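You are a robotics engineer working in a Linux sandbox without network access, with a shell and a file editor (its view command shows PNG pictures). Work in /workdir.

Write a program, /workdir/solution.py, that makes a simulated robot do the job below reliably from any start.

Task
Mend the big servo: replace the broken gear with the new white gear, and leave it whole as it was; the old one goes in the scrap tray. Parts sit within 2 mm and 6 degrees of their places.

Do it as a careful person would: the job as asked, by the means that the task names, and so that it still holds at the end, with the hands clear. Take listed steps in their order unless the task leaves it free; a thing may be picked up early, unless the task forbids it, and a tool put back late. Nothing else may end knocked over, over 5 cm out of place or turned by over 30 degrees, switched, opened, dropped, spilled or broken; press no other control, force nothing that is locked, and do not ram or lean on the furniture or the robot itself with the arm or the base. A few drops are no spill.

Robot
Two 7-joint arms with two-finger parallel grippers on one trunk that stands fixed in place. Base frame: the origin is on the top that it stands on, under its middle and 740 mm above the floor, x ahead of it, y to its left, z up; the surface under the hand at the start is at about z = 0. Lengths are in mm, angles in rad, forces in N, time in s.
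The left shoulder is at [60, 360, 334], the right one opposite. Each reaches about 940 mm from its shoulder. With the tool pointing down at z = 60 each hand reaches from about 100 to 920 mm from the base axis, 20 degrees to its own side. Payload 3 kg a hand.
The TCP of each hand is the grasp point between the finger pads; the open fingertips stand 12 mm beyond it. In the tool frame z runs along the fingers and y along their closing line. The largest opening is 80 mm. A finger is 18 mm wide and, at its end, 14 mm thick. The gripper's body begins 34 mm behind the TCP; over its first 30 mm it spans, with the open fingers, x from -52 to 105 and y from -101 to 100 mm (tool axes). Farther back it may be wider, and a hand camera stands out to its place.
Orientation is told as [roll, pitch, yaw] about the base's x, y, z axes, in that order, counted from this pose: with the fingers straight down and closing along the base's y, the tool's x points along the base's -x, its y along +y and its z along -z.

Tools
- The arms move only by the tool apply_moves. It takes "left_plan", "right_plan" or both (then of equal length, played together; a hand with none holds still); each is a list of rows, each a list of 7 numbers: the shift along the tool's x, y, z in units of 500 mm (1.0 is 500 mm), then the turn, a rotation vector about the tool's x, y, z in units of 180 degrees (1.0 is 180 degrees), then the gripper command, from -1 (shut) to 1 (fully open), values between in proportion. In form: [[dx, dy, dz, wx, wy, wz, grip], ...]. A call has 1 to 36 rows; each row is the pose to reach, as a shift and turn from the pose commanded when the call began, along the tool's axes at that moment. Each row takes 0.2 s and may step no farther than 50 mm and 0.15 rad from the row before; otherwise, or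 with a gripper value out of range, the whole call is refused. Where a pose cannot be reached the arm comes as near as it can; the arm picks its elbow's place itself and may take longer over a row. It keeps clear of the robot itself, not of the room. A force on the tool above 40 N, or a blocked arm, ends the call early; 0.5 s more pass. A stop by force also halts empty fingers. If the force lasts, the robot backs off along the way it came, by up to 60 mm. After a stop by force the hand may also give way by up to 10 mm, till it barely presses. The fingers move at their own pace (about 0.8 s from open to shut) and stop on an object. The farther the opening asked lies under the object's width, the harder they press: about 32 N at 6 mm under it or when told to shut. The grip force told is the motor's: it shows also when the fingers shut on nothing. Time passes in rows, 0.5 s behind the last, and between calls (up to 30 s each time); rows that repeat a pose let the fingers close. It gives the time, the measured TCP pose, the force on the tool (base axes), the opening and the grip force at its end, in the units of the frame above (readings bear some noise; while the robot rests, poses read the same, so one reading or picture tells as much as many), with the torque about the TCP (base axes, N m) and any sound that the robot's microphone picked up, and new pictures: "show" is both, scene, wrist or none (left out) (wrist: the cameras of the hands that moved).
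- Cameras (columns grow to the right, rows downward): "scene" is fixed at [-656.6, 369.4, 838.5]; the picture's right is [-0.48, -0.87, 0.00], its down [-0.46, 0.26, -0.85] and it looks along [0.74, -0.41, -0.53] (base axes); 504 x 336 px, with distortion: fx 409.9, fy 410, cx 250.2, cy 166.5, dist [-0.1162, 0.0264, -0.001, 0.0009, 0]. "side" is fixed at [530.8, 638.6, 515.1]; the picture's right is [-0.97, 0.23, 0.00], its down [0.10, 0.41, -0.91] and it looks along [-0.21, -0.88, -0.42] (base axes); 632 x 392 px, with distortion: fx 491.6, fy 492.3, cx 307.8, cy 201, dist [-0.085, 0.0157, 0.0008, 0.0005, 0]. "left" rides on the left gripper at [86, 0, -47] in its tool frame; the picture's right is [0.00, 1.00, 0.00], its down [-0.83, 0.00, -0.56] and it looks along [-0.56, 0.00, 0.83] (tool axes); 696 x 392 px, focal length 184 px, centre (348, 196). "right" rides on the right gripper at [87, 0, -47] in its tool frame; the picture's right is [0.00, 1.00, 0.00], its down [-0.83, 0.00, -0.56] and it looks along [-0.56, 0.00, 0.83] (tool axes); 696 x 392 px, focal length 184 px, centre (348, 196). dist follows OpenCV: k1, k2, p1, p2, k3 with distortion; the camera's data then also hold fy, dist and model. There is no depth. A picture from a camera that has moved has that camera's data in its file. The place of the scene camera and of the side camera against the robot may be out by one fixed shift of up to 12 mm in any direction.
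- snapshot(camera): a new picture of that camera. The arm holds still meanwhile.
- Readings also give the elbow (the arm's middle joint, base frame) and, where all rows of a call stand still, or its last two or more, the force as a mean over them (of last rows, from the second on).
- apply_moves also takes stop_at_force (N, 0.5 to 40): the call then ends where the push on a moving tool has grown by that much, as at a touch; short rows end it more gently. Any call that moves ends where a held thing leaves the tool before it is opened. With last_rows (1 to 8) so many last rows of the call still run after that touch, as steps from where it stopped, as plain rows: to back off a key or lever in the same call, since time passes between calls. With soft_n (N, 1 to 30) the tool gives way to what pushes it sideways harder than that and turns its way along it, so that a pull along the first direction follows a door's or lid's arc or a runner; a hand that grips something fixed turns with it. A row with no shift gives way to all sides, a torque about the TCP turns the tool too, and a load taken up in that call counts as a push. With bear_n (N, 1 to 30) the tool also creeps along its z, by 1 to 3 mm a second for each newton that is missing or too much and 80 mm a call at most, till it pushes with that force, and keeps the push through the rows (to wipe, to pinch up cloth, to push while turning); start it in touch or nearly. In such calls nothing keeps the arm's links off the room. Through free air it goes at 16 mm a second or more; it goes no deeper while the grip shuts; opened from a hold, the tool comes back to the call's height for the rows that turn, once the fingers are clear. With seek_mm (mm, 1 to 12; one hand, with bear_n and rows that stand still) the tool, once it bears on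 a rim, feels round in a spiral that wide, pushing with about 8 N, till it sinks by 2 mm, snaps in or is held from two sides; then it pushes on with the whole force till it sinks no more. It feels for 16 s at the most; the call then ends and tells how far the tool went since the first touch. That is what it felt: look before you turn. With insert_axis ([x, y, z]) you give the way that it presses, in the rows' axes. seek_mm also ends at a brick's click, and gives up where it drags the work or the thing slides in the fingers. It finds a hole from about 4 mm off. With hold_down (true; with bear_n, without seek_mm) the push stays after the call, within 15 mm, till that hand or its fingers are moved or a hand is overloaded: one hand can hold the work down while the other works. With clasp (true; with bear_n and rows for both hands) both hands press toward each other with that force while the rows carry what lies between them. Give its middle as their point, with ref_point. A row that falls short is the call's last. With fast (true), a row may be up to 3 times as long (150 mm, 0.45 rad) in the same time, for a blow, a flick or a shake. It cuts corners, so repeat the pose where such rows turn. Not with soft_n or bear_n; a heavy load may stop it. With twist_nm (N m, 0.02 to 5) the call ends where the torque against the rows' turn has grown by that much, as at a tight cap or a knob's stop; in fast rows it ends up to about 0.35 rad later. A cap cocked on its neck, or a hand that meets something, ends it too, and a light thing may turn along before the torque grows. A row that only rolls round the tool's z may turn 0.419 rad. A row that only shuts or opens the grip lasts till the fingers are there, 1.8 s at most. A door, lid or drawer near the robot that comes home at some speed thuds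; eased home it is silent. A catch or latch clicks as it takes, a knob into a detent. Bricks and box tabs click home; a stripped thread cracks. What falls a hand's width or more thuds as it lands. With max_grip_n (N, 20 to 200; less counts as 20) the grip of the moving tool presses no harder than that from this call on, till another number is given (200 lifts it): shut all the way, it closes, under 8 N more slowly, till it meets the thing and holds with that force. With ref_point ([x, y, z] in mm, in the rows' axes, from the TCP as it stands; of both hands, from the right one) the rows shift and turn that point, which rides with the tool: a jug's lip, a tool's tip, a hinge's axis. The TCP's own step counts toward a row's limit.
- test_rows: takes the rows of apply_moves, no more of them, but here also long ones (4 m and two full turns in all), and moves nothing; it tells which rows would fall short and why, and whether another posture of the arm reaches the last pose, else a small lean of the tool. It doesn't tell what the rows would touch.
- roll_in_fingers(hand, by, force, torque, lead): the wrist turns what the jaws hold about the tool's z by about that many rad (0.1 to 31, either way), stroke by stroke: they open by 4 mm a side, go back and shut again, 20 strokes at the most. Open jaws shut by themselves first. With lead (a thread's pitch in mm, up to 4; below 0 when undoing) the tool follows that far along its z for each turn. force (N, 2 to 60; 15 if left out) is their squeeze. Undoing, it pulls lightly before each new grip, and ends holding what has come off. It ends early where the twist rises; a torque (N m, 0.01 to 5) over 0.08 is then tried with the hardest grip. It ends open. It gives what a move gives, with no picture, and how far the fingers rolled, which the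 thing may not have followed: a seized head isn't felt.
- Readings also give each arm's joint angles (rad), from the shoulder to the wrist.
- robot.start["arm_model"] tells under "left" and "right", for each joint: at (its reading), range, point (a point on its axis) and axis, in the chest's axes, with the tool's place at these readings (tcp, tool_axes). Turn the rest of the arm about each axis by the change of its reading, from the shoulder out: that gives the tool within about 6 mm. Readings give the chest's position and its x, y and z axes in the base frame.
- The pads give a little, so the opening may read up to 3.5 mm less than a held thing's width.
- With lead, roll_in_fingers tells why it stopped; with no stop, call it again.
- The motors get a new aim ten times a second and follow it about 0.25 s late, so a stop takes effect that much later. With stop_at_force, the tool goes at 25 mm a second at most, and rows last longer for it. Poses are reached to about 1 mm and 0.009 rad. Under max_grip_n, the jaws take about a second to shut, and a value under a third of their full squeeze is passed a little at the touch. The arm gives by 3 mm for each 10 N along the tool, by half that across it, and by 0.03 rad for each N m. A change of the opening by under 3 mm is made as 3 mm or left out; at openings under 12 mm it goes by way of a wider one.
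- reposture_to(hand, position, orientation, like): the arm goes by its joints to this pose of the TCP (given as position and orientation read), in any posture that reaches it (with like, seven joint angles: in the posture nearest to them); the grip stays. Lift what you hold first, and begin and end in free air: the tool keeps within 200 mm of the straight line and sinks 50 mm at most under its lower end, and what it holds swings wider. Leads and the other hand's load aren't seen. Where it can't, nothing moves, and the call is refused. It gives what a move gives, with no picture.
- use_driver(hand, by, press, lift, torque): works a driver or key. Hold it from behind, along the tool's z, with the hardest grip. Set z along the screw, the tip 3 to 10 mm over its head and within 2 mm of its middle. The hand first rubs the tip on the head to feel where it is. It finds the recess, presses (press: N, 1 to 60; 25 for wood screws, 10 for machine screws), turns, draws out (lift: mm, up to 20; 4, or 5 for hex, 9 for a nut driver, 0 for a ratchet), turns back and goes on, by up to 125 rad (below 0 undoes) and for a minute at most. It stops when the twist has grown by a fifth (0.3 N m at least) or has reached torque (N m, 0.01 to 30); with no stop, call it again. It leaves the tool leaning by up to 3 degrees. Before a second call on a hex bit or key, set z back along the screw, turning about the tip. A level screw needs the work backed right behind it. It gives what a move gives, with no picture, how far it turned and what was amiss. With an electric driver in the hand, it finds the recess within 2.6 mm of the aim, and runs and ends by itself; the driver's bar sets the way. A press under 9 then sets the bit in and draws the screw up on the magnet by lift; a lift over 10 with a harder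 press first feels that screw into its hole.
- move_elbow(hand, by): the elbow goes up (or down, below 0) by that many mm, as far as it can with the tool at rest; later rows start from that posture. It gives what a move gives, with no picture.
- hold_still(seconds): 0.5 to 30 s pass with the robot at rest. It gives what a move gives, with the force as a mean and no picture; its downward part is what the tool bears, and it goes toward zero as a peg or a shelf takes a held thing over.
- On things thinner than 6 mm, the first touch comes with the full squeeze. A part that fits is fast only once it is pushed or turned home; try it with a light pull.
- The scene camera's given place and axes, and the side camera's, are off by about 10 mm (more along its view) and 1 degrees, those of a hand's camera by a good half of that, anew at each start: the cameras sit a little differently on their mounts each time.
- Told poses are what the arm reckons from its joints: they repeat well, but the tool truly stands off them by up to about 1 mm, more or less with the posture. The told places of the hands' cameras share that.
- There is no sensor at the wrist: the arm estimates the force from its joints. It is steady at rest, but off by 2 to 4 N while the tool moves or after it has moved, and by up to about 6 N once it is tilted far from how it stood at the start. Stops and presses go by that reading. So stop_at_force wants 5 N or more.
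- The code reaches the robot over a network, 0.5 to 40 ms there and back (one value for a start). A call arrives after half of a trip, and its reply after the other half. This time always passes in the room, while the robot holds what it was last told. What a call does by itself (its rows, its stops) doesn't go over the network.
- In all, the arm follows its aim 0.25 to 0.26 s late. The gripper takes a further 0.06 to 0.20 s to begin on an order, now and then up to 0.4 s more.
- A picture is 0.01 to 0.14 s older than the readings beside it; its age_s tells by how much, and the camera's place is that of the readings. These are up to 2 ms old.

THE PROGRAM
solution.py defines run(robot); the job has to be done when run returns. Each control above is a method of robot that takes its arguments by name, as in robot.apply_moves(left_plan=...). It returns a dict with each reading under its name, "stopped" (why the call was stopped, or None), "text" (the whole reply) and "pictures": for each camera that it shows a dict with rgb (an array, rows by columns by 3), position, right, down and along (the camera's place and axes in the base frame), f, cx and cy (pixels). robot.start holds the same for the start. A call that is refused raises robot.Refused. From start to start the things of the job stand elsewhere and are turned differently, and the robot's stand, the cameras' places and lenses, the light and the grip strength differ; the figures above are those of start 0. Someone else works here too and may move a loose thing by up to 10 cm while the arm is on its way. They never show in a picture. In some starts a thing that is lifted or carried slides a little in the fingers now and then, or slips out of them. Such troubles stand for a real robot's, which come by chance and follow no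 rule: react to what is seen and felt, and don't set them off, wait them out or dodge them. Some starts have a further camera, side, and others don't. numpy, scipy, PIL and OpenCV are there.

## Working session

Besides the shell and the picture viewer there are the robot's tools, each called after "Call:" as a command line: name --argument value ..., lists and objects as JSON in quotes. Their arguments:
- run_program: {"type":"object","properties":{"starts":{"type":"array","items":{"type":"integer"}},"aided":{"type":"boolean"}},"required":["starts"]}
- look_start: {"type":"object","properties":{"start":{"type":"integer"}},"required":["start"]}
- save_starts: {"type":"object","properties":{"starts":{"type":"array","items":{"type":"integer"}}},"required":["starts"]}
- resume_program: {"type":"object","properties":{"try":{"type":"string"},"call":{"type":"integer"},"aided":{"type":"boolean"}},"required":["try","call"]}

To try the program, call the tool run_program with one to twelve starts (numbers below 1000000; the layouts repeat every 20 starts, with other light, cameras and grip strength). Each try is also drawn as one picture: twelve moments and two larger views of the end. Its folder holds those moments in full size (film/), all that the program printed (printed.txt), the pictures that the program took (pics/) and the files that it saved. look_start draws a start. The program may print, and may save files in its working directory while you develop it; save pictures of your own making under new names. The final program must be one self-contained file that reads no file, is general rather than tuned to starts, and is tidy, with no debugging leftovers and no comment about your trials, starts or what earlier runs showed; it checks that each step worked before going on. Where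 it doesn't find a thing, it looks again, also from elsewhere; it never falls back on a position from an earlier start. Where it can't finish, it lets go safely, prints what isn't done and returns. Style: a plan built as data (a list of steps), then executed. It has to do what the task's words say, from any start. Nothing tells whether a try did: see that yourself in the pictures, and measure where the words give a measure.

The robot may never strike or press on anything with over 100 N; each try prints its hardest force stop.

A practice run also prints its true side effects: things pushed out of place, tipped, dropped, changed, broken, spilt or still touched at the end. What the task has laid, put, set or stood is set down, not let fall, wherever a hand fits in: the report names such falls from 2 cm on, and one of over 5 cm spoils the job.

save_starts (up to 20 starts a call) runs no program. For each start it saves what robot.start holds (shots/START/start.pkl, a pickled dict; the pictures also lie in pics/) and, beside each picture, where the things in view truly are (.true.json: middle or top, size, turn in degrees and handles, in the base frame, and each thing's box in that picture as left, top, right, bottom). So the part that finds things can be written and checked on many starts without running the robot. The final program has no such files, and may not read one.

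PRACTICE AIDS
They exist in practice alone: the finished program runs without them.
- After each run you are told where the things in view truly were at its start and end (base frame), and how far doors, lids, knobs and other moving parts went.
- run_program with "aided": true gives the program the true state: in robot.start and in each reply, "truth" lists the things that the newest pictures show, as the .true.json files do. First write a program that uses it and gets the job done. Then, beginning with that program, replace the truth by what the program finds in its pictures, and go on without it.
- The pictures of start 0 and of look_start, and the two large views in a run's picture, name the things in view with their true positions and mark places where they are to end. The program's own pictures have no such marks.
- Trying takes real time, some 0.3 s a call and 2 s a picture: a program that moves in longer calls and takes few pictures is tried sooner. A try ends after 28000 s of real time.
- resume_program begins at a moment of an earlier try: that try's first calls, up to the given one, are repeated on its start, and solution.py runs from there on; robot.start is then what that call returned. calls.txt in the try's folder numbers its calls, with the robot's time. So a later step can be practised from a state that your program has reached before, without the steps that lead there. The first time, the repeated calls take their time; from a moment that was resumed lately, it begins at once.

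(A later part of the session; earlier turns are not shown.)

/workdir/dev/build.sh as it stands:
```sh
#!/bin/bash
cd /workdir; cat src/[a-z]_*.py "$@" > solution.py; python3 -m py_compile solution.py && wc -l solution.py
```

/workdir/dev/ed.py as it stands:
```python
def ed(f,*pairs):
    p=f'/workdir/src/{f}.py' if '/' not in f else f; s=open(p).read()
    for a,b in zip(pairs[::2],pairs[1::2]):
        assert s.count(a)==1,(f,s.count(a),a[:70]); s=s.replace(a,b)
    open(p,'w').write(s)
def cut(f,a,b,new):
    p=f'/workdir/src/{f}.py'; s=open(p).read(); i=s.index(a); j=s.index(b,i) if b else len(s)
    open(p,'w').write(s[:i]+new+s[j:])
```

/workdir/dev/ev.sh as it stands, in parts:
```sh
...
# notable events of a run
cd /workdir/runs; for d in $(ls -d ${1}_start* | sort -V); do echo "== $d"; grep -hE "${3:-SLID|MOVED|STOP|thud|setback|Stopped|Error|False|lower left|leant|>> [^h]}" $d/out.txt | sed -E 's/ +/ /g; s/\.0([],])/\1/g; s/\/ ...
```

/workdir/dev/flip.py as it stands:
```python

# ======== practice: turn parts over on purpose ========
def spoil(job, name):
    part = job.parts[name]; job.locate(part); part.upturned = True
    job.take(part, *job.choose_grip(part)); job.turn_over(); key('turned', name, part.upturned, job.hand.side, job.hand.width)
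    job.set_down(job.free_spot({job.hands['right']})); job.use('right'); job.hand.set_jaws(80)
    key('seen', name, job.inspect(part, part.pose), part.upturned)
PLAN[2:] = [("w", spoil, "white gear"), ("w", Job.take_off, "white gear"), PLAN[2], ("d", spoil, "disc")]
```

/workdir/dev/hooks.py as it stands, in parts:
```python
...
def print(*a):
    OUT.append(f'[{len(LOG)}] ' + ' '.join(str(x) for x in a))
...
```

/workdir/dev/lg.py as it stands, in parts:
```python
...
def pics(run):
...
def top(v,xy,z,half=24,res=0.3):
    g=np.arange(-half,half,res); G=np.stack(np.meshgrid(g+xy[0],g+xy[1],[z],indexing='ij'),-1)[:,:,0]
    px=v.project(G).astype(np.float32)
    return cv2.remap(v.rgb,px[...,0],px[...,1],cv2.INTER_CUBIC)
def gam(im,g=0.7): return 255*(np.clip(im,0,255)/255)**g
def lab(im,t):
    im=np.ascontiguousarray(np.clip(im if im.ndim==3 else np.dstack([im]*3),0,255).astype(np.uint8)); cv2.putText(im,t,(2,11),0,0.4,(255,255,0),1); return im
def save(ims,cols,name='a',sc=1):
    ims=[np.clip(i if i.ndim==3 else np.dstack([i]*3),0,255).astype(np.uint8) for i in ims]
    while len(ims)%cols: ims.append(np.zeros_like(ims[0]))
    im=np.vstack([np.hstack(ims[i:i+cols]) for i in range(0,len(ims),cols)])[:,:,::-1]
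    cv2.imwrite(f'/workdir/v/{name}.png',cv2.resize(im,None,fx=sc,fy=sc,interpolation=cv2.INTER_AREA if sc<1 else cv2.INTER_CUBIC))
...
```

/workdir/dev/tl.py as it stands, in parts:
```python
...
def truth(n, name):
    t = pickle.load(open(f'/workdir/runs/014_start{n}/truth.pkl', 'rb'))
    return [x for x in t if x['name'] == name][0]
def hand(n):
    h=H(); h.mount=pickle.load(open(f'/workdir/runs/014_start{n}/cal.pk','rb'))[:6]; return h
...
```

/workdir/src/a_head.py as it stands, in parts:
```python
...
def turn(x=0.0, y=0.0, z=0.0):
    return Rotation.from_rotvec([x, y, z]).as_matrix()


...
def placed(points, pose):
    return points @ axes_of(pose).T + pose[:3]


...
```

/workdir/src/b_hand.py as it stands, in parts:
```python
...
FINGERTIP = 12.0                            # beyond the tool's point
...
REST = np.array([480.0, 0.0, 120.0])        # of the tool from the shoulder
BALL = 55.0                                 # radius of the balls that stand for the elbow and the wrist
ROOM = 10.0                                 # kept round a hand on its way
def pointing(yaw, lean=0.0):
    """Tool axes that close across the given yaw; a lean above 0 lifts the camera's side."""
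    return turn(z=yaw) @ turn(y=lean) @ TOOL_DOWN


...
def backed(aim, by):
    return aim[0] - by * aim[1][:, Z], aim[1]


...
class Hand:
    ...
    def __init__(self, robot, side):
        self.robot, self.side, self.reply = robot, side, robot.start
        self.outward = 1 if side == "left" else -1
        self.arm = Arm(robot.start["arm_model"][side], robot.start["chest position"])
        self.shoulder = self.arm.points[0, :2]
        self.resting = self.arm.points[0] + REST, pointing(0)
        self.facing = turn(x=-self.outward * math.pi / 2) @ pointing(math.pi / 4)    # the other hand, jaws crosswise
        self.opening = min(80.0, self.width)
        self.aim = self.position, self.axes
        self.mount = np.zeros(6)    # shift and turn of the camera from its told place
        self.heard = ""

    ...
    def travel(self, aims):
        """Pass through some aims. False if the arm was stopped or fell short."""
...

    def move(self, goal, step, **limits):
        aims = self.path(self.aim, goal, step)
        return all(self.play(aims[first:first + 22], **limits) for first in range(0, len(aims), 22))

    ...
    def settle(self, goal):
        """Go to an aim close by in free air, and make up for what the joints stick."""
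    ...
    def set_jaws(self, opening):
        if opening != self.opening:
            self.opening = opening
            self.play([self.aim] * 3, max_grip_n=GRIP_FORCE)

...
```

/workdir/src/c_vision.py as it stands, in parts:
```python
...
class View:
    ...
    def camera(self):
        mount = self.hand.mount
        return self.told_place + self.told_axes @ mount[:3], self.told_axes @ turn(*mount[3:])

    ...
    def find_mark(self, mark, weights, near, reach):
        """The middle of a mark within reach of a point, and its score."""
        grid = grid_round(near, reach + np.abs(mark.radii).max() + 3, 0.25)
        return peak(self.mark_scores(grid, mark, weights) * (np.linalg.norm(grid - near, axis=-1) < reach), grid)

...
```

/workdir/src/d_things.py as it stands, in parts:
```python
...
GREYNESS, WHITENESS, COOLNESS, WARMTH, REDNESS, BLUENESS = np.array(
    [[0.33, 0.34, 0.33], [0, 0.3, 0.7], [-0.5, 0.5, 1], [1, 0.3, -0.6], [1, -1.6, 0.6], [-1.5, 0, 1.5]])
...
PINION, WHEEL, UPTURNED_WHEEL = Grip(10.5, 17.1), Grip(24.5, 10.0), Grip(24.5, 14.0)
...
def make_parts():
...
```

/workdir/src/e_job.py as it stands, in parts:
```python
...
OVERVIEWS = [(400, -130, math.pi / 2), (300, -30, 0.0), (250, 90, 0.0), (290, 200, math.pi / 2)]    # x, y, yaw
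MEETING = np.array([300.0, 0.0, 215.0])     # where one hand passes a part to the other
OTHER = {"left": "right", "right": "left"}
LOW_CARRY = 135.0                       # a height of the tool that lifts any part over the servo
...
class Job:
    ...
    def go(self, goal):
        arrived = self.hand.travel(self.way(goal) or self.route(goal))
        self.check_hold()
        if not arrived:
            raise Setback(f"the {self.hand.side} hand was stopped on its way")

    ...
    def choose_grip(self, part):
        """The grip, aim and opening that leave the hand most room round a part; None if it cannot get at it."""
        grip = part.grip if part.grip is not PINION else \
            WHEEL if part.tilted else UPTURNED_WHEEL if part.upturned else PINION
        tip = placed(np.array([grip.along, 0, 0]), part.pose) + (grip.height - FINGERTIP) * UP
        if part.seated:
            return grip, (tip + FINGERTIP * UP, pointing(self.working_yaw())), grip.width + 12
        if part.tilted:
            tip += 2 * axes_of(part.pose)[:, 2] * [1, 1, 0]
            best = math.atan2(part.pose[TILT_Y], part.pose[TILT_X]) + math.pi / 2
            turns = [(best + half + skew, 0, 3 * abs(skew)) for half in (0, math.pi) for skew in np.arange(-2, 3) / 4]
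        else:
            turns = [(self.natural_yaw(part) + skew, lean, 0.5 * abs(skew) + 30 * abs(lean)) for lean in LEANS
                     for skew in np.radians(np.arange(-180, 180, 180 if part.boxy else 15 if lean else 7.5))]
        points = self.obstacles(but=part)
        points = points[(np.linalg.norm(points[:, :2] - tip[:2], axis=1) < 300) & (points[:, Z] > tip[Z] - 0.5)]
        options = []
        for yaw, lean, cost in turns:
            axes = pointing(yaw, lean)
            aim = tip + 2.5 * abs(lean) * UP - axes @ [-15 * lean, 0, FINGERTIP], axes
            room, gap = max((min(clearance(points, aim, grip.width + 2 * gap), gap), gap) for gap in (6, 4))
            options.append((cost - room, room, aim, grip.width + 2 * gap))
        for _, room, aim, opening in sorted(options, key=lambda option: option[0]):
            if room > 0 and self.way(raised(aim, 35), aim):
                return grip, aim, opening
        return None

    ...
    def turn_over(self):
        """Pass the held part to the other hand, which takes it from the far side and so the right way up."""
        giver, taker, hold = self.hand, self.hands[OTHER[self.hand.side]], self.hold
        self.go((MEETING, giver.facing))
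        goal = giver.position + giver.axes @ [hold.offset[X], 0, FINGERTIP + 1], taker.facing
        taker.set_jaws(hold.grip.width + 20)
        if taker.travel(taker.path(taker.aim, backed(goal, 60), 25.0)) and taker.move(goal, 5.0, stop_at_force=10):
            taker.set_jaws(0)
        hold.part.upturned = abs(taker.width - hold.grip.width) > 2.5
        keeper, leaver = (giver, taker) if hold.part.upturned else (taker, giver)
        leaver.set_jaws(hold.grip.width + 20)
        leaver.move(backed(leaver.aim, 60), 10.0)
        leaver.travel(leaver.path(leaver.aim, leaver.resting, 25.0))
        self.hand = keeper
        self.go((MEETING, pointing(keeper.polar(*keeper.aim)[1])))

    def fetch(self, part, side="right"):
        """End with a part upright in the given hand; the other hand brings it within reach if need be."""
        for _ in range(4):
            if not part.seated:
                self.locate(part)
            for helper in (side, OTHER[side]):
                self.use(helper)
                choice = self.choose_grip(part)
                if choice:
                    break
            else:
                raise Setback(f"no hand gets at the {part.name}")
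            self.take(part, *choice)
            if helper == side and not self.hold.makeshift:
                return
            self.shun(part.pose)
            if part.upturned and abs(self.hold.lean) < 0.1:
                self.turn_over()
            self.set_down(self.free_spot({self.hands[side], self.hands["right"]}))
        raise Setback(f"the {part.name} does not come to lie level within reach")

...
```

```bash
cd /workdir; python3 - <<'EOF'
exec(open('dev/ed.py').read())
ed('b_hand',
'''        self.facing = turn(x=-self.outward * math.pi / 2) @ pointing(math.pi / 4)    # the other hand, jaws crosswise
''','''        self.hanging = MEETING, pointing(-self.outward)
        self.facing = MEETING, turn(x=-self.outward * math.pi / 2) @ pointing(-math.pi / 4)     # jaws crosswise
''',
'''BALL = 55.0 ''','''MEETING = np.array([305.0, 0.0, 220.0])     # where one hand passes a part to the other
BALL = 55.0 ''',
'''    def move(self, goal, step, **limits):
''','''    def tip_to(self, goal):
        """Go straight to an aim at which the tool is tipped quite differently."""
        position, axes = self.aim
        spin = Rotation.from_matrix(goal[1] @ axes.T).as_rotvec()
        return self.travel([(position + share * (goal[0] - position), turn(*share * spin) @ axes)
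                            for share in np.arange(1, 31) / 30])

    def move(self, goal, step, **limits):
''')
ed('e_job','''MEETING = np.array([300.0, 0.0, 215.0])     # where one hand passes a part to the other
''','')
cut('e_job','''        self.go((MEETING, giver.facing))''','''    def fetch(''','''        self.go(giver.hanging)
        taker.set_jaws(hold.grip.width + 20)
        if giver.tip_to(giver.facing):
            goal = giver.position + giver.axes @ [hold.offset[X], 0, FINGERTIP + 1], taker.facing[1]
            if taker.tip_to(backed(goal, 50)) and taker.move(backed(goal, 25), 8.0) and taker.settle(backed(goal, 24)) \\
                    and taker.move(backed(taker.aim, -24), 4.0, stop_at_force=10):
                taker.set_jaws(0)
            hold.part.upturned = abs(taker.width - hold.grip.width) > 2.5
            self.hand, leaver = (giver, taker) if hold.part.upturned else (taker, giver)
            leaver.set_jaws(hold.grip.width + 20)
            leaver.move(backed(leaver.aim, 50), 10.0)
            leaver.tip_to(leaver.resting)
        self.hand.tip_to(self.hand.hanging)

''')
cut('e_job','''        grip = part.grip if part.grip is not PINION else''','''        tip = placed(''','''        grip = part.grip
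        if grip is PINION and (part.tilted or part.upturned):
            grip = UPTURNED_WHEEL if part.upturned else WHEEL
''')
EOF
dev/build.sh dev/hooks.py dev/flip.py
```

```text
1382 solution.py
```

Call:
run_program --starts '[101,104]' --aided true

```text
start 101: the program ran to its end; ended at 459 s after 398 calls; force stops 0; side effects: none; picture: runs/030_start101/film.png
truly, at the start (base frame, mm): white gear middle [263.0, 184.0, 11.0], turned -80.0 degrees; gear cover middle [253.0, 50.0, 63.0], turned -90.0 degrees; servo disc middle [253.0, 33.0, 84.0], turned -90.0 degrees; scrap tray top [257.0, -77.0, 4.0], turned 177.0 degrees; servo leaflet middle [539.0, 26.0, 133.0], turned -98.0 degrees; number six rib middle [487.0, 483.0, 18.0], turned -180.0 degrees; number three rib middle [454.0, 476.0, 18.0], turned -180.0 degrees; number eight rib middle [421.0, 487.0, 18.0], turned -180.0 degrees; number one rib middle [388.0, 472.0, 18.0], turned -180.0 degrees; number five rib middle [355.0, 481.0, 18.0], turned -180.0 degrees; number nine rib middle [322.0, 490.0, 18.0], turned -180.0 degrees; number two rib middle [289.0, 474.0, 18.0], turned -180.0 degrees; scrap tray middle [257.0, -77.0, 10.0], turned 177.0 degrees
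truly, at the end (base frame, mm): white gear middle [421.0, -301.0, 5.0], turned -49.0 degrees; gear cover middle [253.0, 50.0, 63.0], turned -90.0 degrees; servo disc middle [391.0, 67.0, 5.0], turned 114.0 degrees; scrap tray middle [257.0, -77.0, 10.0], turned 177.0 degrees; servo leaflet middle [539.0, 26.0, 133.0], turned -98.0 degrees; number two rib middle [289.0, 474.0, 18.0], turned -180.0 degrees; number one rib middle [388.0, 472.0, 18.0], turned -180.0 degrees; number five rib middle [355.0, 481.0, 18.0], turned -180.0 degrees; number nine rib middle [322.0, 490.0, 18.0], turned -180.0 degrees; number seven rib middle [256.0, 485.0, 18.0], turned -180.0 degrees; number four rib middle [223.0, 478.0, 18.0], turned -180.0 degrees; number eight rib middle [421.0, 487.0, 18.0], turned -180.0 degrees; number three rib middle [454.0, 476.0, 18.0], turned -180.0 degrees
calls 326 cpu 10 setbacks 0 | [326] The servo is mended.

start 104: the program ran to its end; ended at 695 s after 645 calls; force stops 0; side effects: none; picture: runs/030_start104/film.png
truly, at the start (base frame, mm): white gear middle [265.0, 225.0, 11.0], turned -60.0 degrees; gear cover middle [253.0, 50.0, 63.0], turned -90.0 degrees; servo disc middle [253.0, 33.0, 84.0], turned -90.0 degrees; scrap tray top [313.0, -121.0, 4.0], turned -91.0 degrees; servo leaflet middle [544.0, 106.0, 133.0], turned -105.0 degrees; number six rib middle [487.0, 483.0, 18.0], turned -180.0 degrees; number three rib middle [454.0, 476.0, 18.0], turned 180.0 degrees; number eight rib middle [421.0, 487.0, 18.0], turned -180.0 degrees; number one rib middle [388.0, 471.0, 18.0], turned 180.0 degrees; number five rib middle [355.0, 480.0, 18.0], turned -180.0 degrees; number nine rib middle [322.0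, 489.0, 18.0], turned -180.0 degrees; scrap tray middle [313.0, -121.0, 10.0], turned -91.0 degrees; number two rib middle [289.0, 474.0, 18.0], turned -180.0 degrees; number seven rib middle [256.0, 485.0, 18.0], turned -180.0 degrees; number four rib middle [223.0, 478.0, 18.0], turned -180.0 degrees
truly, at the end (base frame, mm): white gear middle [460.0, -220.0, 5.0], turned -14.0 degrees; gear cover middle [253.0, 50.0, 63.0], turned -90.0 degrees; servo disc middle [390.0, 12.0, 17.0], turned 21.0 degrees; scrap tray top [313.0, -121.0, 4.0], turned -91.0 degrees; servo leaflet middle [544.0, 106.0, 133.0], turned -105.0 degrees
calls 421 cpu 41 setbacks 1 | [419]    elbow [220.3, -154.0, 530.0] off [-0.01 -0.    0.02 -0.   -0.01  0.    0.01] [-0.3  0.2  0.1] dt 1.1 dev 2.2
```

```bash
cd /workdir; for s in 101 104; do echo == $s; grep -v SLID runs/030_start$s/out.txt | sed -E 's/ +/ /g' | cut -c1-170 | head -70; done
```

```text
== 101
[0] survey
[9] elbow [37.1, -331.1, 659.1] off [-0.01 -0. 0.01 0. 0. -0. -0. ] [-0.1 0.1 -0.1] dt 1.1 dev 1.1
[10] elbow [50.1, -338.0, 659.8] off [-0.05 -0. 0.05 0. 0.01 0. -0.01] [-0.1 -0.2 0.4] dt 1.0 dev 0.8
[11] elbow [63.2, -344.9, 659.9] off [-0.07 -0. 0.07 0. 0.02 0. -0.01] [-0. -0.4 0.4] dt 1.1 dev 1.0
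[33] mount [ 6.033e+00 -2.770e-01 -9.200e-01 -6.000e-03 3.000e-03 0.000e+00] (252.6 32.4 0.0 | 0 0 90.1) (252.6 32.4 79.0 | 0 0 90.0)
[33] tray True 4 (255.5 -76.9 0.0 | 0 0 177.1)
[33] find_new white gear
[39] inspect white gear True (262.8 182.9 6.7 | 0 0 90.1) true (263 184 6 | 0 -80)
[39] spoil white gear
[43] inspect white gear True (262.5 183.2 5.9 | 0 0 90.1) true (263 184 6 | 0 -80)
[60] took white gear right w 24.1 [ 0.4 0. 13.4]
[66] elbow [-39.9, 371.0, 644.8] off [ 0.02 -0. -0.02 0. -0.01 -0.01 0.01] [0.2 0. 0. ] dt 0.9 dev 0.6
[68] elbow [-51.0, 376.2, 640.9] off [ 0.01 0. -0.01 -0. -0.01 0. 0.01] [-0. 0. -0.] dt 0.8 dev 0.5
[70] elbow [-52.0, 387.0, 639.8] off [ 0.03 0. -0.03 0. -0.01 -0.02 0. ] [ 0.2 -0.2 -0.1] dt 0.8 dev 0.5
[75] elbow [-34.9, 388.0, 645.1] off [ 0.02 -0. -0.01 0. -0. -0.02 0.01] [ 0.4 -0.2 -0.3] dt 0.8 dev 0.7
[88] elbow [82.2, -386.0, 659.2] off [ 0. 0. -0. -0. 0.01 0. -0. ] [ 0.5 -0.2 0.4] dt 1.0 dev 1.3
[89] elbow [76.0, -370.0, 660.0] off [-0.01 0. 0. 0. 0.01 0. -0. ] [ 0.5 -0.1 0.1] dt 1.1 dev 1.1
[90] elbow [72.2, -359.1, 659.9] off [ 0.04 0. -0.04 0. 0. -0. -0.01] [ 0.1 -0.1 -0.1] dt 1.0 dev 0.7
[94] turned white gear False left 24.1
[96] elbow [56.1, 320.0, 658.0] off [-0.01 0. 0.01 -0. -0. -0. 0. ] [-0.1 0.3 0.1] dt 1.1 dev 0.8
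[97] elbow [65.7, 327.0, 659.0] off [-0.02 -0. 0.02 0. 0. 0. -0. ] [-0.4 0.2 0.1] dt 1.1 dev 0.6
[98] elbow [74.0, 332.9, 659.1] off [-0.06 -0. 0.06 0. 0.01 0. -0.01] [-0.3 0.3 0.1] dt 1.0 dev 0.7
[107] let go (359.4 -40.2 -0.2 | 0 0 46.8)
[110] elbow [65.9, 374.9, 659.9] off [-0.01 0. 0.01 -0. 0. 0. -0. ] [-0.1 0.2 0.1] dt 1.1 dev 1.7
[111] elbow [64.0, 360.0, 661.0] off [ 0. -0. -0. -0. 0. 0. 0.] [-0.1 0.2 0.3] dt 1.1 dev 1.4
[118] inspect white gear True (359.1 -40.1 -0.5 | 0 0 46.8) true (360 -40 0 | 180 -144)
[118] seen white gear True True
[118] take_off white gear
[122] inspect white gear True (359.2 -40.0 -1.3 | 0 0 46.8) true (360 -40 0 | 180 -144)
[136] took white gear right w 24.1 [-0.3 0. 13.8]
[142] elbow [-27.0, 368.9, 649.1] off [ 0.03 0. -0.02 -0. -0.02 -0.01 0.02] [ 0.1 -0.5 0.1] dt 0.9 dev 0.5
[145] elbow [-49.8, 378.0, 640.9] off [ 0.02 0. -0.02 0. -0.01 -0. 0. ] [ 0.1 -0.1 -0. ] dt 0.8 dev 0.5
[147] elbow [-52.1, 384.2, 640.0] off [ 0.01 -0. -0.01 0. -0.01 -0.01 0.01] [ 0.1 -0. 0.3] dt 0.8 dev 0.6
[150] elbow [-42.0, 386.1, 642.8] off [ 0.01 -0. -0. -0. -0.01 -0.01 0. ] [0.1 0.2 0.2] dt 0.8 dev 0.9
[163] elbow [64.1, -382.3, 659.8] off [ 0.02 -0. -0.02 0. 0. -0.01 0. ] [0.1 0. 0.6] dt 1.1 dev 0.9
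[164] elbow [57.0, -363.1, 660.9] off [ 0.02 -0. -0.02 0. 0. -0.01 0. ] [ 0.3 -0.1 0.6] dt 1.0 dev 0.8
[177] let go (360.0 119.8 0.6 | 0 0 -117.1)
[179] elbow [170.2, 315.0, 638.1] off [-0.07 0. 0.07 0. -0.03 0. 0.02] [-0.1 0. -0.4] dt 1.1 dev 0.6
[180] elbow [161.9, 304.1, 638.9] off [-0.04 0. 0.04 0. -0.01 -0. 0.01] [ 0. 0.1 -0.6] dt 1.1 dev 1.3
[181] elbow [155.0, 294.9, 640.1] off [-0.04 -0. 0.03 -0. -0.01 0. 0.01] [-0.2 -0.2 0.2] dt 1.1 dev 0.9
[189] inspect white gear True (360.7 119.7 -0.4 | 0 0 -117.1) true (361 120 0 | 0 104)
[191] elbow [252.1, -208.1, 550.0] off [-0.02 0.01 0.02 -0. -0.02 0.02 0.01] [-0.1 -0.1 0.1] dt 1.1 dev 4.0
[192] elbow [218.8, -185.0, 558.9] off [-0.04 0.01 0.04 -0. -0.04 0.02 0.03] [-0.1 0.1 0.2] dt 1.0 dev 3.6
[193] elbow [186.8, -164.9, 563.0] off [-0.06 0. 0.05 -0. -0.06 0.01 0.04] [-0. 0.3 0. ] dt 1.1 dev 2.9
[206] took white gear right w 10.4 [ 0.1 -0. 17.5]
[218] let go (420.5 -299.9 -0.1 | 0 0 89.7)
[218] take_off disc
[220] elbow [170.9, -322.1, 639.1] off [-0.04 -0. 0.03 0. -0.02 -0. 0.01] [-0.2 -0.4 -0.4] dt 1.2 dev 0.8
[221] elbow [172.1, -328.2, 639.0] off [ 0.07 0. -0.06 -0. 0.04 -0. -0.03] [-0.2 -0.1 -0.5] dt 1.0 dev 0.4
[222] elbow [174.0, -338.1, 639.1] off [ 0.05 0. -0.05 -0. 0.03 0. -0.02] [-0.1 0. -0.5] dt 1.1 dev 0.8
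[235] >> heard: pop, pop
[236] >> heard: snap
[236] took disc right w 33.0 [ 0.1 0. 13.8]
[245] let go (140.3 139.9 0.2 | 0 0 118.4)
[245] spoil disc
[250] inspect disc True (139.7 139.9 0.2 | 0 0 118.5) true (140 141 0 | 0 -62)
[268] took disc right w 33.0 [ 0.1 -0. 13.8]
[270] elbow [165.0, -174.9, 581.0] off [-0. 0. 0.01 -0. -0.01 0.01 0.01] [-0.2 -0.2 -0.1] dt 1.1 dev 4.5
[271] elbow [128.9, -166.9, 588.0] off [-0.02 0. 0.02 0. -0.02 -0. 0.01] [-0.3 -0. -0.1] dt 1.1 dev 2.7
[272] elbow [86.9, -159.0, 589.9] off [ 0.04 0. -0.03 -0. 0.03 -0. -0.02] [-0.6 0.7 -0.3] dt 1.2 dev 2.6
[277] elbow [106.2, -343.0, 657.1] off [-0.04 0. 0.04 0. 0. 0. -0. ] [0. 0.2 0. ] dt 1.3 dev 0.7
[278] elbow [103.1, -340.0, 656.9] off [ 0.08 -0. -0.08 0. -0. -0.01 -0. ] [-0.2 0.3 0.2] dt 0.9 dev 0.7
[279] elbow [98.2, -333.1, 657.2] off [ 0.07 -0. -0.07 -0. -0. -0.01 -0. ] [0. 0.3 0.2] dt 1.1 dev 0.7
[282] elbow [-3.9, 363.1, 654.0] off [ 0.01 0. -0. 0. -0.01 -0. 0.01] [-0.2 -0.1 0.1] dt 1.1 dev 0.9
[284] elbow [-44.1, 372.9, 642.9] off [ 0.01 0. -0.01 0. -0.01 -0. 0. ] [ 0. -0.1 -0. ] dt 0.9 dev 0.7
[286] elbow [-53.0, 378.9, 640.0] off [ 0.01 -0. -0.01 0. -0. -0.01 0.01] [ 0.2 0.2 -0.1] dt 0.8 dev 0.4
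[289] elbow [-50.0, 384.2, 641.0] off [ 0. 0. -0. -0. -0. -0. 0.] [ 0.4 0. -0.3] dt 0.8 dev 0.4
[305] turned disc False left 32.8
[314] let go (360.3 120.0 -0.3 | 0 0 -146.9)
[316] elbow [168.1, 312.0, 637.8] off [-0.01 -0. 0.01 0. 0.02 0. -0.02] [-0.1 0.2 -0.5] dt 1.1 dev 0.9
== 104
[0] survey
[9] elbow [27.0, -337.9, 658.0] off [-0. -0. 0. -0. 0. 0. 0.] [-0.4 0.1 0.3] dt 1.1 dev 2.0
[10] elbow [39.8, -346.1, 660.1] off [-0.06 -0. 0.06 -0. 0.02 0. -0.01] [-0.2 -0.1 0.2] dt 1.1 dev 1.2
[11] elbow [62.0, -358.9, 660.8] off [ 0.02 -0. -0.02 -0. -0.01 0. 0.01] [-0.1 0. 0.2] dt 1.2 dev 2.2
[33] mount [ 1.335e+00 -5.210e-01 9.256e+00 -4.000e-03 9.000e-03 4.000e-03] (252.7 32.9 0.0 | 0 0 90.1) (252.7 32.9 79.0 | 0 0 90.0)
[33] tray True 4 (312.8 -120.7 0.0 | 0 0 89.3)
[33] find_new white gear
[39] inspect white gear True (264.4 224.7 6.0 | 0 0 90.1) true (265 225 6 | 0 -60)
[39] spoil white gear
[43] inspect white gear True (264.4 224.8 5.6 | 0 0 90.1) true (265 225 6 | 0 -60)
[56] took white gear right w 23.9 [ 0.1 -0. 14.2]
[62] elbow [-34.9, 368.1, 647.0] off [ 0.01 -0. -0.01 0. -0.01 -0. 0.01] [-0.6 -0. 0.2] dt 0.9 dev 0.9
[64] elbow [-51.0, 379.1, 640.8] off [ 0.02 0. -0.02 0. -0.01 -0.01 0.01] [-0. 0.3 0.1] dt 0.8 dev 0.5
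[66] elbow [-54.1, 382.1, 639.0] off [ 0.01 -0. -0.01 0. -0. -0.01 0.01] [-0. 0.5 0.2] dt 0.8 dev 0.5
[69] elbow [-47.0, 384.8, 642.0] off [ 0.01 -0. -0. 0. 0. -0. -0. ] [0.1 0. 0. ] dt 0.9 dev 0.6
[81] elbow [124.0, -345.1, 653.9] off [ 0.15 -0.01 -0.15 -0. -0.01 -0.02 0. ] [-0.3 -0.2 0.2] dt 1.1 dev 0.5
[82] elbow [122.0, -340.0, 654.1] off [ 0.14 -0.01 -0.14 -0. -0.01 -0.01 0. ] [-0.3 -0.2 0.1] dt 1.4 dev 0.5
[83] elbow [119.9, -336.1, 654.0] off [ 0.17 -0. -0.18 -0. -0.01 -0.01 0. ] [-0.3 -0.2 0.1] dt 1.4 dev 0.4
[86] elbow [22.0, -367.9, 658.0] off [ 0. -0. -0. 0. -0. -0. 0.] [-0.4 -0.4 -0.2] dt 1.1 dev 0.8
[90] turned white gear False left 24.2
[99] let go (399.9 -200.0 -0.6 | 0 0 -0.2)
[108] inspect white gear True (400.1 -198.2 -1.1 | 0 0 -0.2) true (401 -198 0 | 180 59)
[108] seen white gear True True
[108] take_off white gear
[112] inspect white gear True (400.1 -198.2 -0.6 | 0 0 -0.2) true (401 -198 0 | 180 59)
[131] took white gear right w 24.2 [ 0.1 0. 13.7]
[133] elbow [173.0, -331.0, 638.8] off [-0.02 -0. 0.01 -0. -0. 0. -0. ] [-0.2 -0.2 -0.3] dt 1.2 dev 0.7
[134] elbow [167.9, -321.0, 640.0] off [-0.04 -0. 0.04 -0. -0.01 0.01 0. ] [-0.1 -0.2 -0.2] dt 1.1 dev 0.3
[135] elbow [164.2, -313.1, 639.9] off [-0.06 0. 0.06 -0. -0.02 0. 0.01] [-0.2 -0.1 -0.3] dt 1.1 dev 0.4
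[143] elbow [-51.1, 385.9, 640.0] off [ 0.01 -0. -0.01 0. -0. -0.01 0. ] [0.1 0.1 0.3] dt 0.8 dev 0.6
[163] let go (340.3 100.1 -0.2 | 0 0 -147.2)
[170] MOVED white gear [340.0, 100.0, 5.0] -> [399.0, 164.0, 5.0] tilt 0 tcp [287.3, 147.3, 58.0] take_off/fetch/locate/inspect/look_down/go/travel/play
[171] MOVED white gear [399.0, 164.0, 5.0] -> [405.0, 171.0, 5.0] tilt 0 tcp [287.3, 147.3, 58.0] take_off/fetch/locate/inspect/look_down/look
[171] inspect white gear False guess (340.3 100.1 -0.2 | 0 0 -147.2) true (405 171 0 | 0 -118)
[178] inspect white gear True (404.7 170.7 -0.7 | 0 0 -147.2) true (405 171 0 | 0 -118)
[193] took white gear right w 10.2 [ 0.3 -0. 17.5]
[203] let go (460.0 -220.8 -0.4 | 0 0 -29.9)
[203] take_off disc
[220] >> heard: pop
[221] took disc right w 32.9 [ 0.1 0. 14. ]
[231] let go (439.9 -280.5 0.4 | 0 0 90.1)
[231] spoil disc
[236] inspect disc True (439.8 -280.5 0.4 | 0 0 90.1) true (440 -280 0 | 0 -90)
[253] took disc right w 32.9 [-0.3 0. 14. ]
[255] elbow [202.0, -365.1, 628.1] off [-0.01 -0. 0.01 0. -0.01 -0. 0.01] [-0. 0. 0.3] dt 1.2 dev 1.0
[256] elbow [199.1, -348.1, 629.0] off [-0.01 -0. 0.01 0. -0.01 -0. 0.01] [-0.2 -0.1 -0. ] dt 1.0 dev 0.4
[257] elbow [195.9, -331.9, 630.1] off [-0.01 0. 0. 0. -0. -0.01 0. ] [-0.2 -0.3 0.1] dt 1.1 dev 0.4
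[261] >> heard: thud
[261] STOP stopped in row 14 (right hand): the held thing left the tool [305.5, -0.1, 219.9] spoil/turn_over/tip_to/travel/play
[263] turned disc True right 0.0
[265] setback: the disc slipped from the fingers
[272] inspect disc False guess (440.0 -279.7 0.0 | 0 0 90.0) true (390 12 -5 | 90 21)
[343] inspect disc False guess (271.7 7.3 88.0 | 0 0 90.0) true (390 12 -5 | 90 21)
[359] test 11 (row 2: the arm would meet the other arm
[359] test 11 (row 2: the arm would meet the other arm
[370] test 7 (row 5: the arm would meet the other arm
[370] test 20 (row 20: the arm would meet the other arm
[373] test 7 (row 2: the arm would meet the robot's body
[373] test 7 (row 2: the arm would meet the robot's body
[376] elbow [215.9, -104.1, 463.9] off [ 0.01 -0. -0.02 -0. 0.02 -0. -0.01] [0.9 0.5 0. ] dt 1.1 dev 4.9
[377] elbow [186.9, -93.1, 473.1] off [-0. 0. 0. -0. 0. 0. -0.] [ 0.6 -0.4 -0.2] dt 1.1 dev 2.9
[381] test 5 (row 2: the arm would meet the robot's body
[381] test 15 (row 15: the arm would meet the other arm
[381] test 4 (row 1: the arm would meet the robot's body
[381] test 13 (row 13: the arm would meet the other arm
[381] test 5 (row 2: the arm would meet the robot's body
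[381] test 15 (row 15: the arm would meet the other arm
[381] test 4 (row 1: the arm would meet the robot's body
[381] test 13 (row 13: the arm would meet the other arm
[381] test 5 (row 2: the arm would meet the robot's body
```

View /workdir/runs/030_start104/film.png

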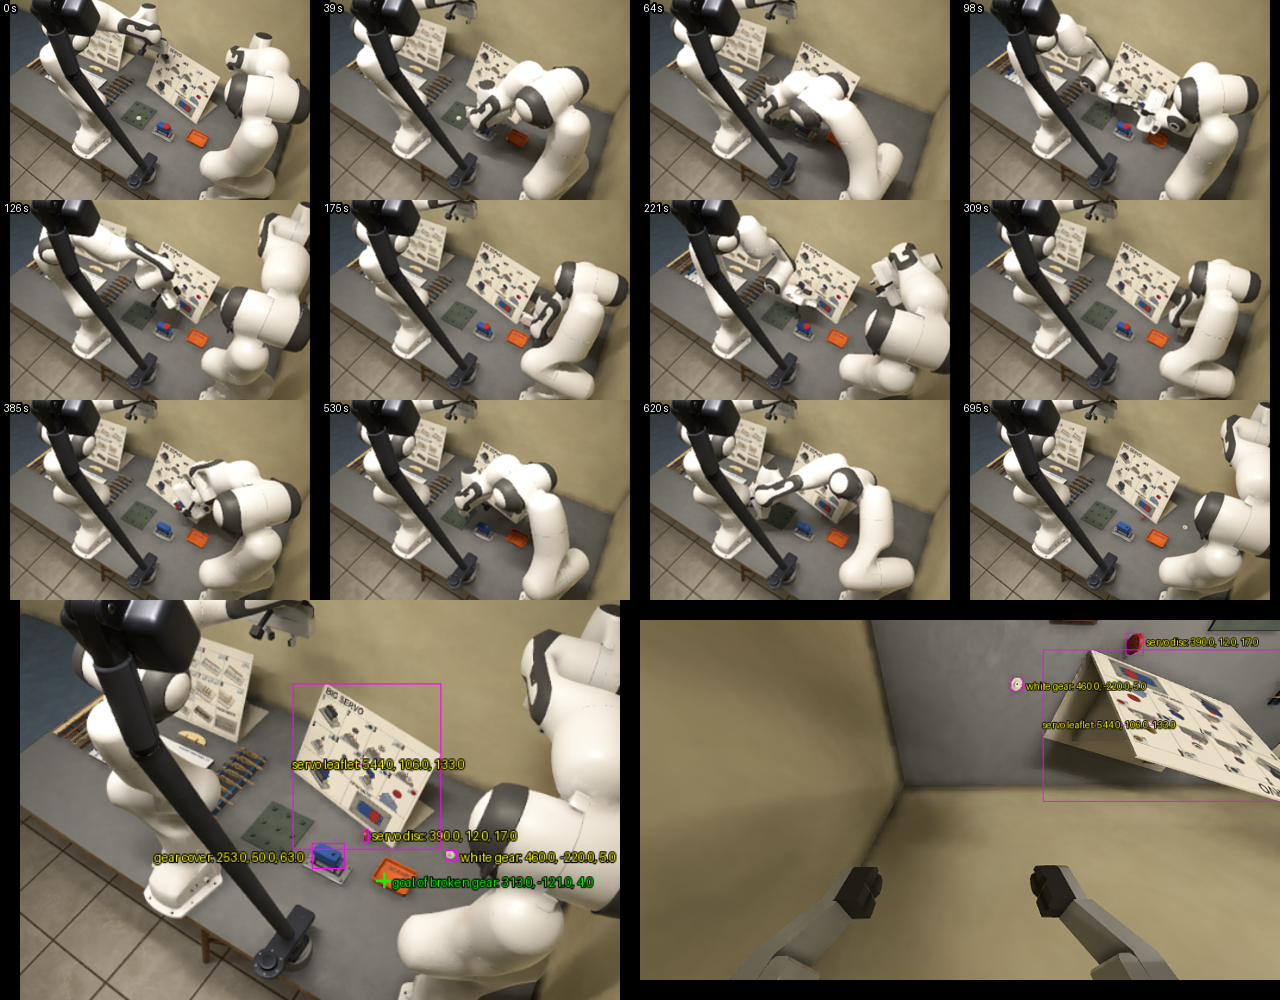

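```bash
cd /workdir; grep -E "^\[2(5[3-9]|6[0-5])\]" runs/030_start104/out.txt | sed -E 's/ +/ /g' | cut -c1-200; tail -5 runs/030_start101/out.txt | cut -c1-200; cat dev/lg.py; cat dev/state.py
```

```text
[253] took disc right w 32.9 [-0.3 0. 14. ]
[255] elbow [202.0, -365.1, 628.1] off [-0.01 -0. 0.01 0. -0.01 -0. 0.01] [-0. 0. 0.3] dt 1.2 dev 1.0
[256] elbow [199.1, -348.1, 629.0] off [-0.01 -0. 0.01 0. -0.01 -0. 0.01] [-0.2 -0.1 -0. ] dt 1.0 dev 0.4
[257] elbow [195.9, -331.9, 630.1] off [-0.01 0. 0. 0. -0. -0.01 0. ] [-0.2 -0.3 0.1] dt 1.1 dev 0.4
[259] SLID servo disc [-0.2 0. 9.2 0. ] -> [ 2.349e+02 -3.600e+02 2.431e+02 3.000e-01] tilt 1 tcp [539.9, 360.0, 454.1] w 53.3 spoil/turn_over/set_jaws/play
[260] SLID servo disc [ 2.349e+02 -3.600e+02 2.431e+02 3.000e-01] -> [ 0.1 -0.4 9.3 17.7] tilt 53 tcp [305.6, -0.1, 220.0] w 32.9 spoil/turn_over/tip_to/travel/play
[261] >> heard: thud
[261] STOP stopped in row 14 (right hand): the held thing left the tool [305.5, -0.1, 219.9] spoil/turn_over/tip_to/travel/play
[261] SLID servo disc [ 0.1 -0.4 9.3 17.7] -> [-211.3 -75.7 19.7 30.3] tilt 91 tcp [305.5, -0.1, 219.9] w 0.0 spoil/turn_over/tip_to/travel/play
[262] SLID servo disc [-211.3 -75.7 19.7 30.3] -> [-112.8 -147. 119.6 30. ] tilt 90 tcp [305.1, 0.8, 220.2] w 0.0 spoil/turn_over/tip_to/travel/play
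[263] SLID servo disc [-112.8 -147. 119.6 30. ] -> [-56.4 -65.4 203.3 30. ] tilt 90 tcp [304.8, -0.1, 220.4] w 0.0 spoil/turn_over/tip_to/travel/play
[263] turned disc True right 0.0
[264] SLID servo disc [-56.4 -65.4 203.3 30. ] -> [-292.6 49.3 55.8 30. ] tilt 90 tcp [439.4, -280.7, 72.2] w 0.0 spoil/set_down/go/travel/play
[265] SLID servo disc [-292.6 49.3 55.8 30. ] -> [-292.3 50.1 22.8 30. ] tilt 90 tcp [439.6, -280.4, 39.2] w 0.0 spoil/set_down/go/travel/play
[265] setback: the disc slipped from the fingers
[318]    elbow [156.9, 295.8, 639.0] off [-0.07 -0.    0.06 -0.   -0.01 -0.   -0.  ] [-0.2  0.4 -0.5] dt 1.2 dev 0.6
[323]    MOVED servo disc [361.0, 121.0, 5.0] -> [391.0, 67.0, 5.0] tilt 180 tcp [291.7, 99.9, 57.4] spoil/inspect/look_down/go/travel/play
[326]   inspect disc False guess (360.3 120.0 -0.3 | 0 0 -146.9) true (391 67 0 | 180 114)
[326] seen disc False False
[326] The servo is mended.
import pickle,time,glob,sys
for f in sorted(glob.glob('/workdir/src/[a-d]_*.py')): exec(open(f).read())
NAMES = {'disc': 'servo disc', 'cover': 'gear cover'}
class H: pass
def pics(run):
    L=pickle.load(open(f'/workdir/runs/{run}/log.pkl','rb'))
    for i,e in enumerate(L):
        for k,p in e['pictures'].items():
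            h=H(); h.mount=e['mount'] if i>40 else L[45]['mount']
            v=View({**p,'rgb':cv2.imdecode(p['rgb'],-1)},h)
            v.e=e; v.i=i+1; v.run=run; v.stack='/'.join(e['stack']); s=e['side']
            v.tcp=np.array(e[s+'_position']); v.R=Rotation.from_euler('xyz', e[s+'_orientation']).as_matrix() @ TOOL_DOWN
            v.truth={t['name']:t for t in e.get('truth') or [] if 'centre' in t}
            yield v
def top(v,xy,z,half=24,res=0.3):
    g=np.arange(-half,half,res); G=np.stack(np.meshgrid(g+xy[0],g+xy[1],[z],indexing='ij'),-1)[:,:,0]
    px=v.project(G).astype(np.float32)
    return cv2.remap(v.rgb,px[...,0],px[...,1],cv2.INTER_CUBIC)
def gam(im,g=0.7): return 255*(np.clip(im,0,255)/255)**g
def lab(im,t):
    im=np.ascontiguousarray(np.clip(im if im.ndim==3 else np.dstack([im]*3),0,255).astype(np.uint8)); cv2.putText(im,t,(2,11),0,0.4,(255,255,0),1); return im
def save(ims,cols,name='a',sc=1):
    ims=[np.clip(i if i.ndim==3 else np.dstack([i]*3),0,255).astype(np.uint8) for i in ims]
    while len(ims)%cols: ims.append(np.zeros_like(ims[0]))
    im=np.vstack([np.hstack(ims[i:i+cols]) for i in range(0,len(ims),cols)])[:,:,::-1]
    cv2.imwrite(f'/workdir/v/{name}.png',cv2.resize(im,None,fx=sc,fy=sc,interpolation=cv2.INTER_AREA if sc<1 else cv2.INTER_CUBIC))
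def target(v):
    P=v.e['poses']; c=v.camera()[0][:2] if 'look_down' in v.stack else v.tcp[:2]
    return min((k for k in P if P[k] is not None and P[k][2]<30),key=lambda k:np.linalg.norm(P[k][:2]-c))
RUNS=['016_start0']+[f'017_start{n}' for n in (1,2,4,5,6)]
def plot(D,names,w=1300,h=230,lim=330):
    im=np.full((h,w,3),255,np.uint8); D=np.array(D,float); cols=[(255,0,0),(0,0,0),(0,160,0),(0,0,255),(255,0,255),(0,190,190),(200,140,0)]
    for g in range(-300,301,100): cv2.line(im,(0,int(h/2-g*h/2/lim)),(w,int(h/2-g*h/2/lim)),(200,200,200) if g else (120,120,120),1)
    for k in range(D.shape[1]):
        cv2.polylines(im,[np.c_[np.linspace(0,w,len(D)),h/2-D[:,k]*h/2/lim].astype(np.int32)],False,cols[k],1,cv2.LINE_AA); cv2.putText(im,names[k],(5+90*k,12),0,0.45,cols[k],1)
    return im
import pickle,time,glob,sys
exec(open('/workdir/dev/lg.py').read()); exec(open('/workdir/src/e_job.py').read())
def state(run,i):
    L=pickle.load(open(f'/workdir/runs/{run}/log.pkl','rb'))
    class Rb:
        start=pickle.load(open(f"/workdir/shots/{int(run.split('start')[1])%20}/start.pkl",'rb')); Refused=KeyError
        def test_rows(s,**k): return {'text':'every row is in reach'}
    j=Job(Rb()); V=[]
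    for v in pics(run):
        V.append(v)
        if len(V)==4: break
    e=L[i-1]
    for v in V: v.hand=j.hand
    j.hand.mount=e['mount'] if e['side']=='right' else L[45]['mount']
    j.place_leaflet(V); j.servo=e['homes']['cover']*[1,1,0,1,1,1]; j.fixed['servo']=placed(CASE,j.servo)
    j.mat,j.bare=find_mat(V),bare_reach(V); j.fixed['mat']=placed(MAT,j.mat); j.find_tray(V)
    for k,p in j.parts.items(): p.home,p.pose=e['homes'][k],e['poses'][k]; p.seated=p.pose is not None and p.pose[2]>40
    for h in j.hands.values(): h.reply=e; h.aim=h.position,h.axes
    j.V=V; return j
```

```bash
cd /workdir; cat > dev/q16.py <<'EOF'
exec(open('dev/lg.py').read())
P=make_parts(); ims=[]
for run,lo in (('030_start101',245),('030_start104',265)):
    n=0
    for v in pics(run):
        t=v.truth.get('servo disc')
        if v.i<lo or not t: continue
        c=np.array(t['centre'])
        if np.linalg.norm(v.camera()[0]-c)>200: continue
        n+=1
        if n>6: break
        ims.append(lab(gam(top(v,c[:2],c[2],30,0.3)),f"{v.i} {t['tilt']}"))
        if t['tilt']>170:
            for m in P['disc'].marks:
                print(v.i,m,[ (z,round(v.find_mark(m,REDNESS,np.r_[c[:2],z],6)[1],2)) for z in (3,6,10)])
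save(ims,6)
EOF
python3 dev/q16.py
```

```text
324 Mark(height=7, radii=(17,), blur=0.9, clear=0.9) [(3, np.float64(0.95)), (6, np.float64(1.0)), (10, np.float64(1.01))]
324 Mark(height=10, radii=(-1.2,), blur=0.5, clear=0.9) [(3, np.float64(0.93)), (6, np.float64(0.93)), (10, np.float64(0.93))]
326 Mark(height=7, radii=(17,), blur=0.9, clear=0.9) [(3, np.float64(0.98)), (6, np.float64(1.03)), (10, np.float64(1.04))]
326 Mark(height=10, radii=(-1.2,), blur=0.5, clear=0.9) [(3, np.float64(0.94)), (6, np.float64(0.94)), (10, np.float64(0.95))]
```

View /workdir/v/a.png

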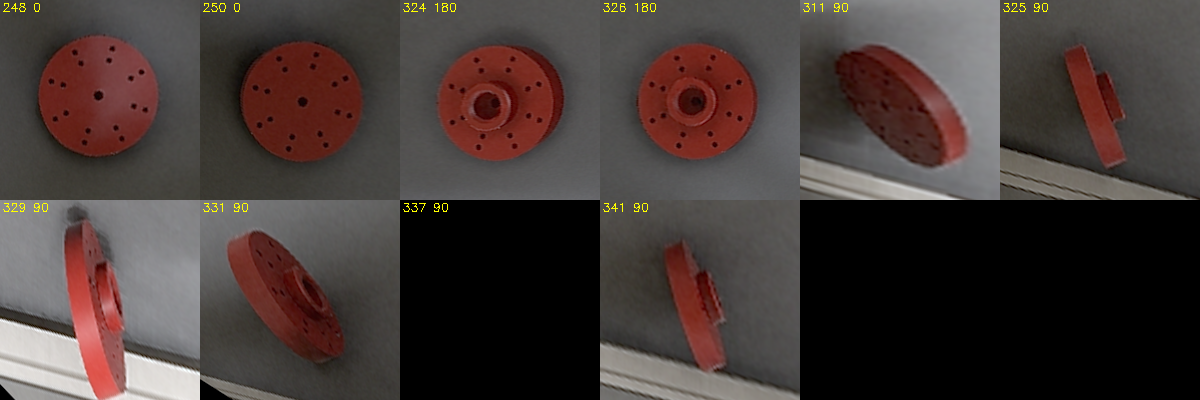

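```bash
cd /workdir/runs; ls -d 01[6-9]_* 02[1-7]_* | wc -l; for d in $(ls -d 01[6-9]_* 02[1-7]_* | sort -V); do grep -hE -A4 "left the tool|slipped" $d/out.txt 2>/dev/null | grep -E "left the tool|slipped|inspect|sits" | sed -E "s/ +/ /g; s/^/$d /; s/stopped in row [0-9]+ \(.* hand\): //" | cut -c1-175 | head -3; done
```

```text
70
016_start0 [255] >> the held thing left the tool; the commanded pose is now the measured one
016_start0 [255] STOP the held thing left the tool; the commanded pose is now the measured one [339.4, -39.3, 42.6] put_on/pick_up/rise/move
017_start6 [183] >> the held thing left the tool; the commanded pose is now the measured one
017_start6 [183] STOP the held thing left the tool; the commanded pose is now the measured one [260.0, 124.3, 95.9] put_on/go/move
024_start18 [58] STOP the held thing left the tool [259.8, -100.3, 38.8] take_off/set_down/go/travel/play
024_start18 [58] setback: the disc slipped from the fingers
024_start18 [65] inspect disc True (259.5 -96.2 0.6 | 0 0 76.5) true (260 -96 0 | 0 -103)
025_start103 [137] STOP the held thing left the tool [500.8, -260.3, 26.4] take_off/set_down/move/play
025_start103 [137] setback: the brass gear slipped from the fingers
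025_start103 [144] inspect brass gear True (500.0 -259.7 0.6 | 0 0 90.0) true (500 -260 0 | 0 -94)
025_start104 [136] STOP the held thing left the tool [371.9, -85.6, 178.0] take_off/set_down/go/travel/play
025_start104 [136] setback: the brass gear slipped from the fingers
025_start104 [143] inspect brass gear False guess (371.8 -85.5 0.0 | 0 0 90.1) true (354 -56 0 | 0 -97)
026_start113 [144] STOP the held thing left the tool [358.8, -160.2, 42.2] take_off/set_down/go/travel/play
026_start113 [144] setback: the brass gear slipped from the fingers
026_start134 [58] STOP the held thing left the tool [374.7, -290.3, 39.6] take_off/set_down/go/travel/play
026_start134 [58] setback: the disc slipped from the fingers
026_start134 [65] inspect disc False guess (374.3 -290.5 0.0 | 0 0 29.0) true (353 -289 0 | 0 -154)
027_start118 [256] STOP the held thing left the tool [246.0, 115.0, 71.7] put_on/go/travel/play
027_start118 [256] setback: the brass gear slipped from the fingers
027_start118 [263] inspect brass gear False guess (246.1 115.2 0.0 | 0 0 61.0) true (267 144 0 | 0 -139)
027_start136 [104] STOP the held thing left the tool [252.8, 32.7, 105.5] take_off/fetch/take/rise/move/play
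027_start136 [104] setback: the output gear slipped from the fingers
027_start136 [111] inspect output gear False guess (252.8 32.9 0.0 | 0 0 90.3) true (253 33 62 | 0 -90)
```

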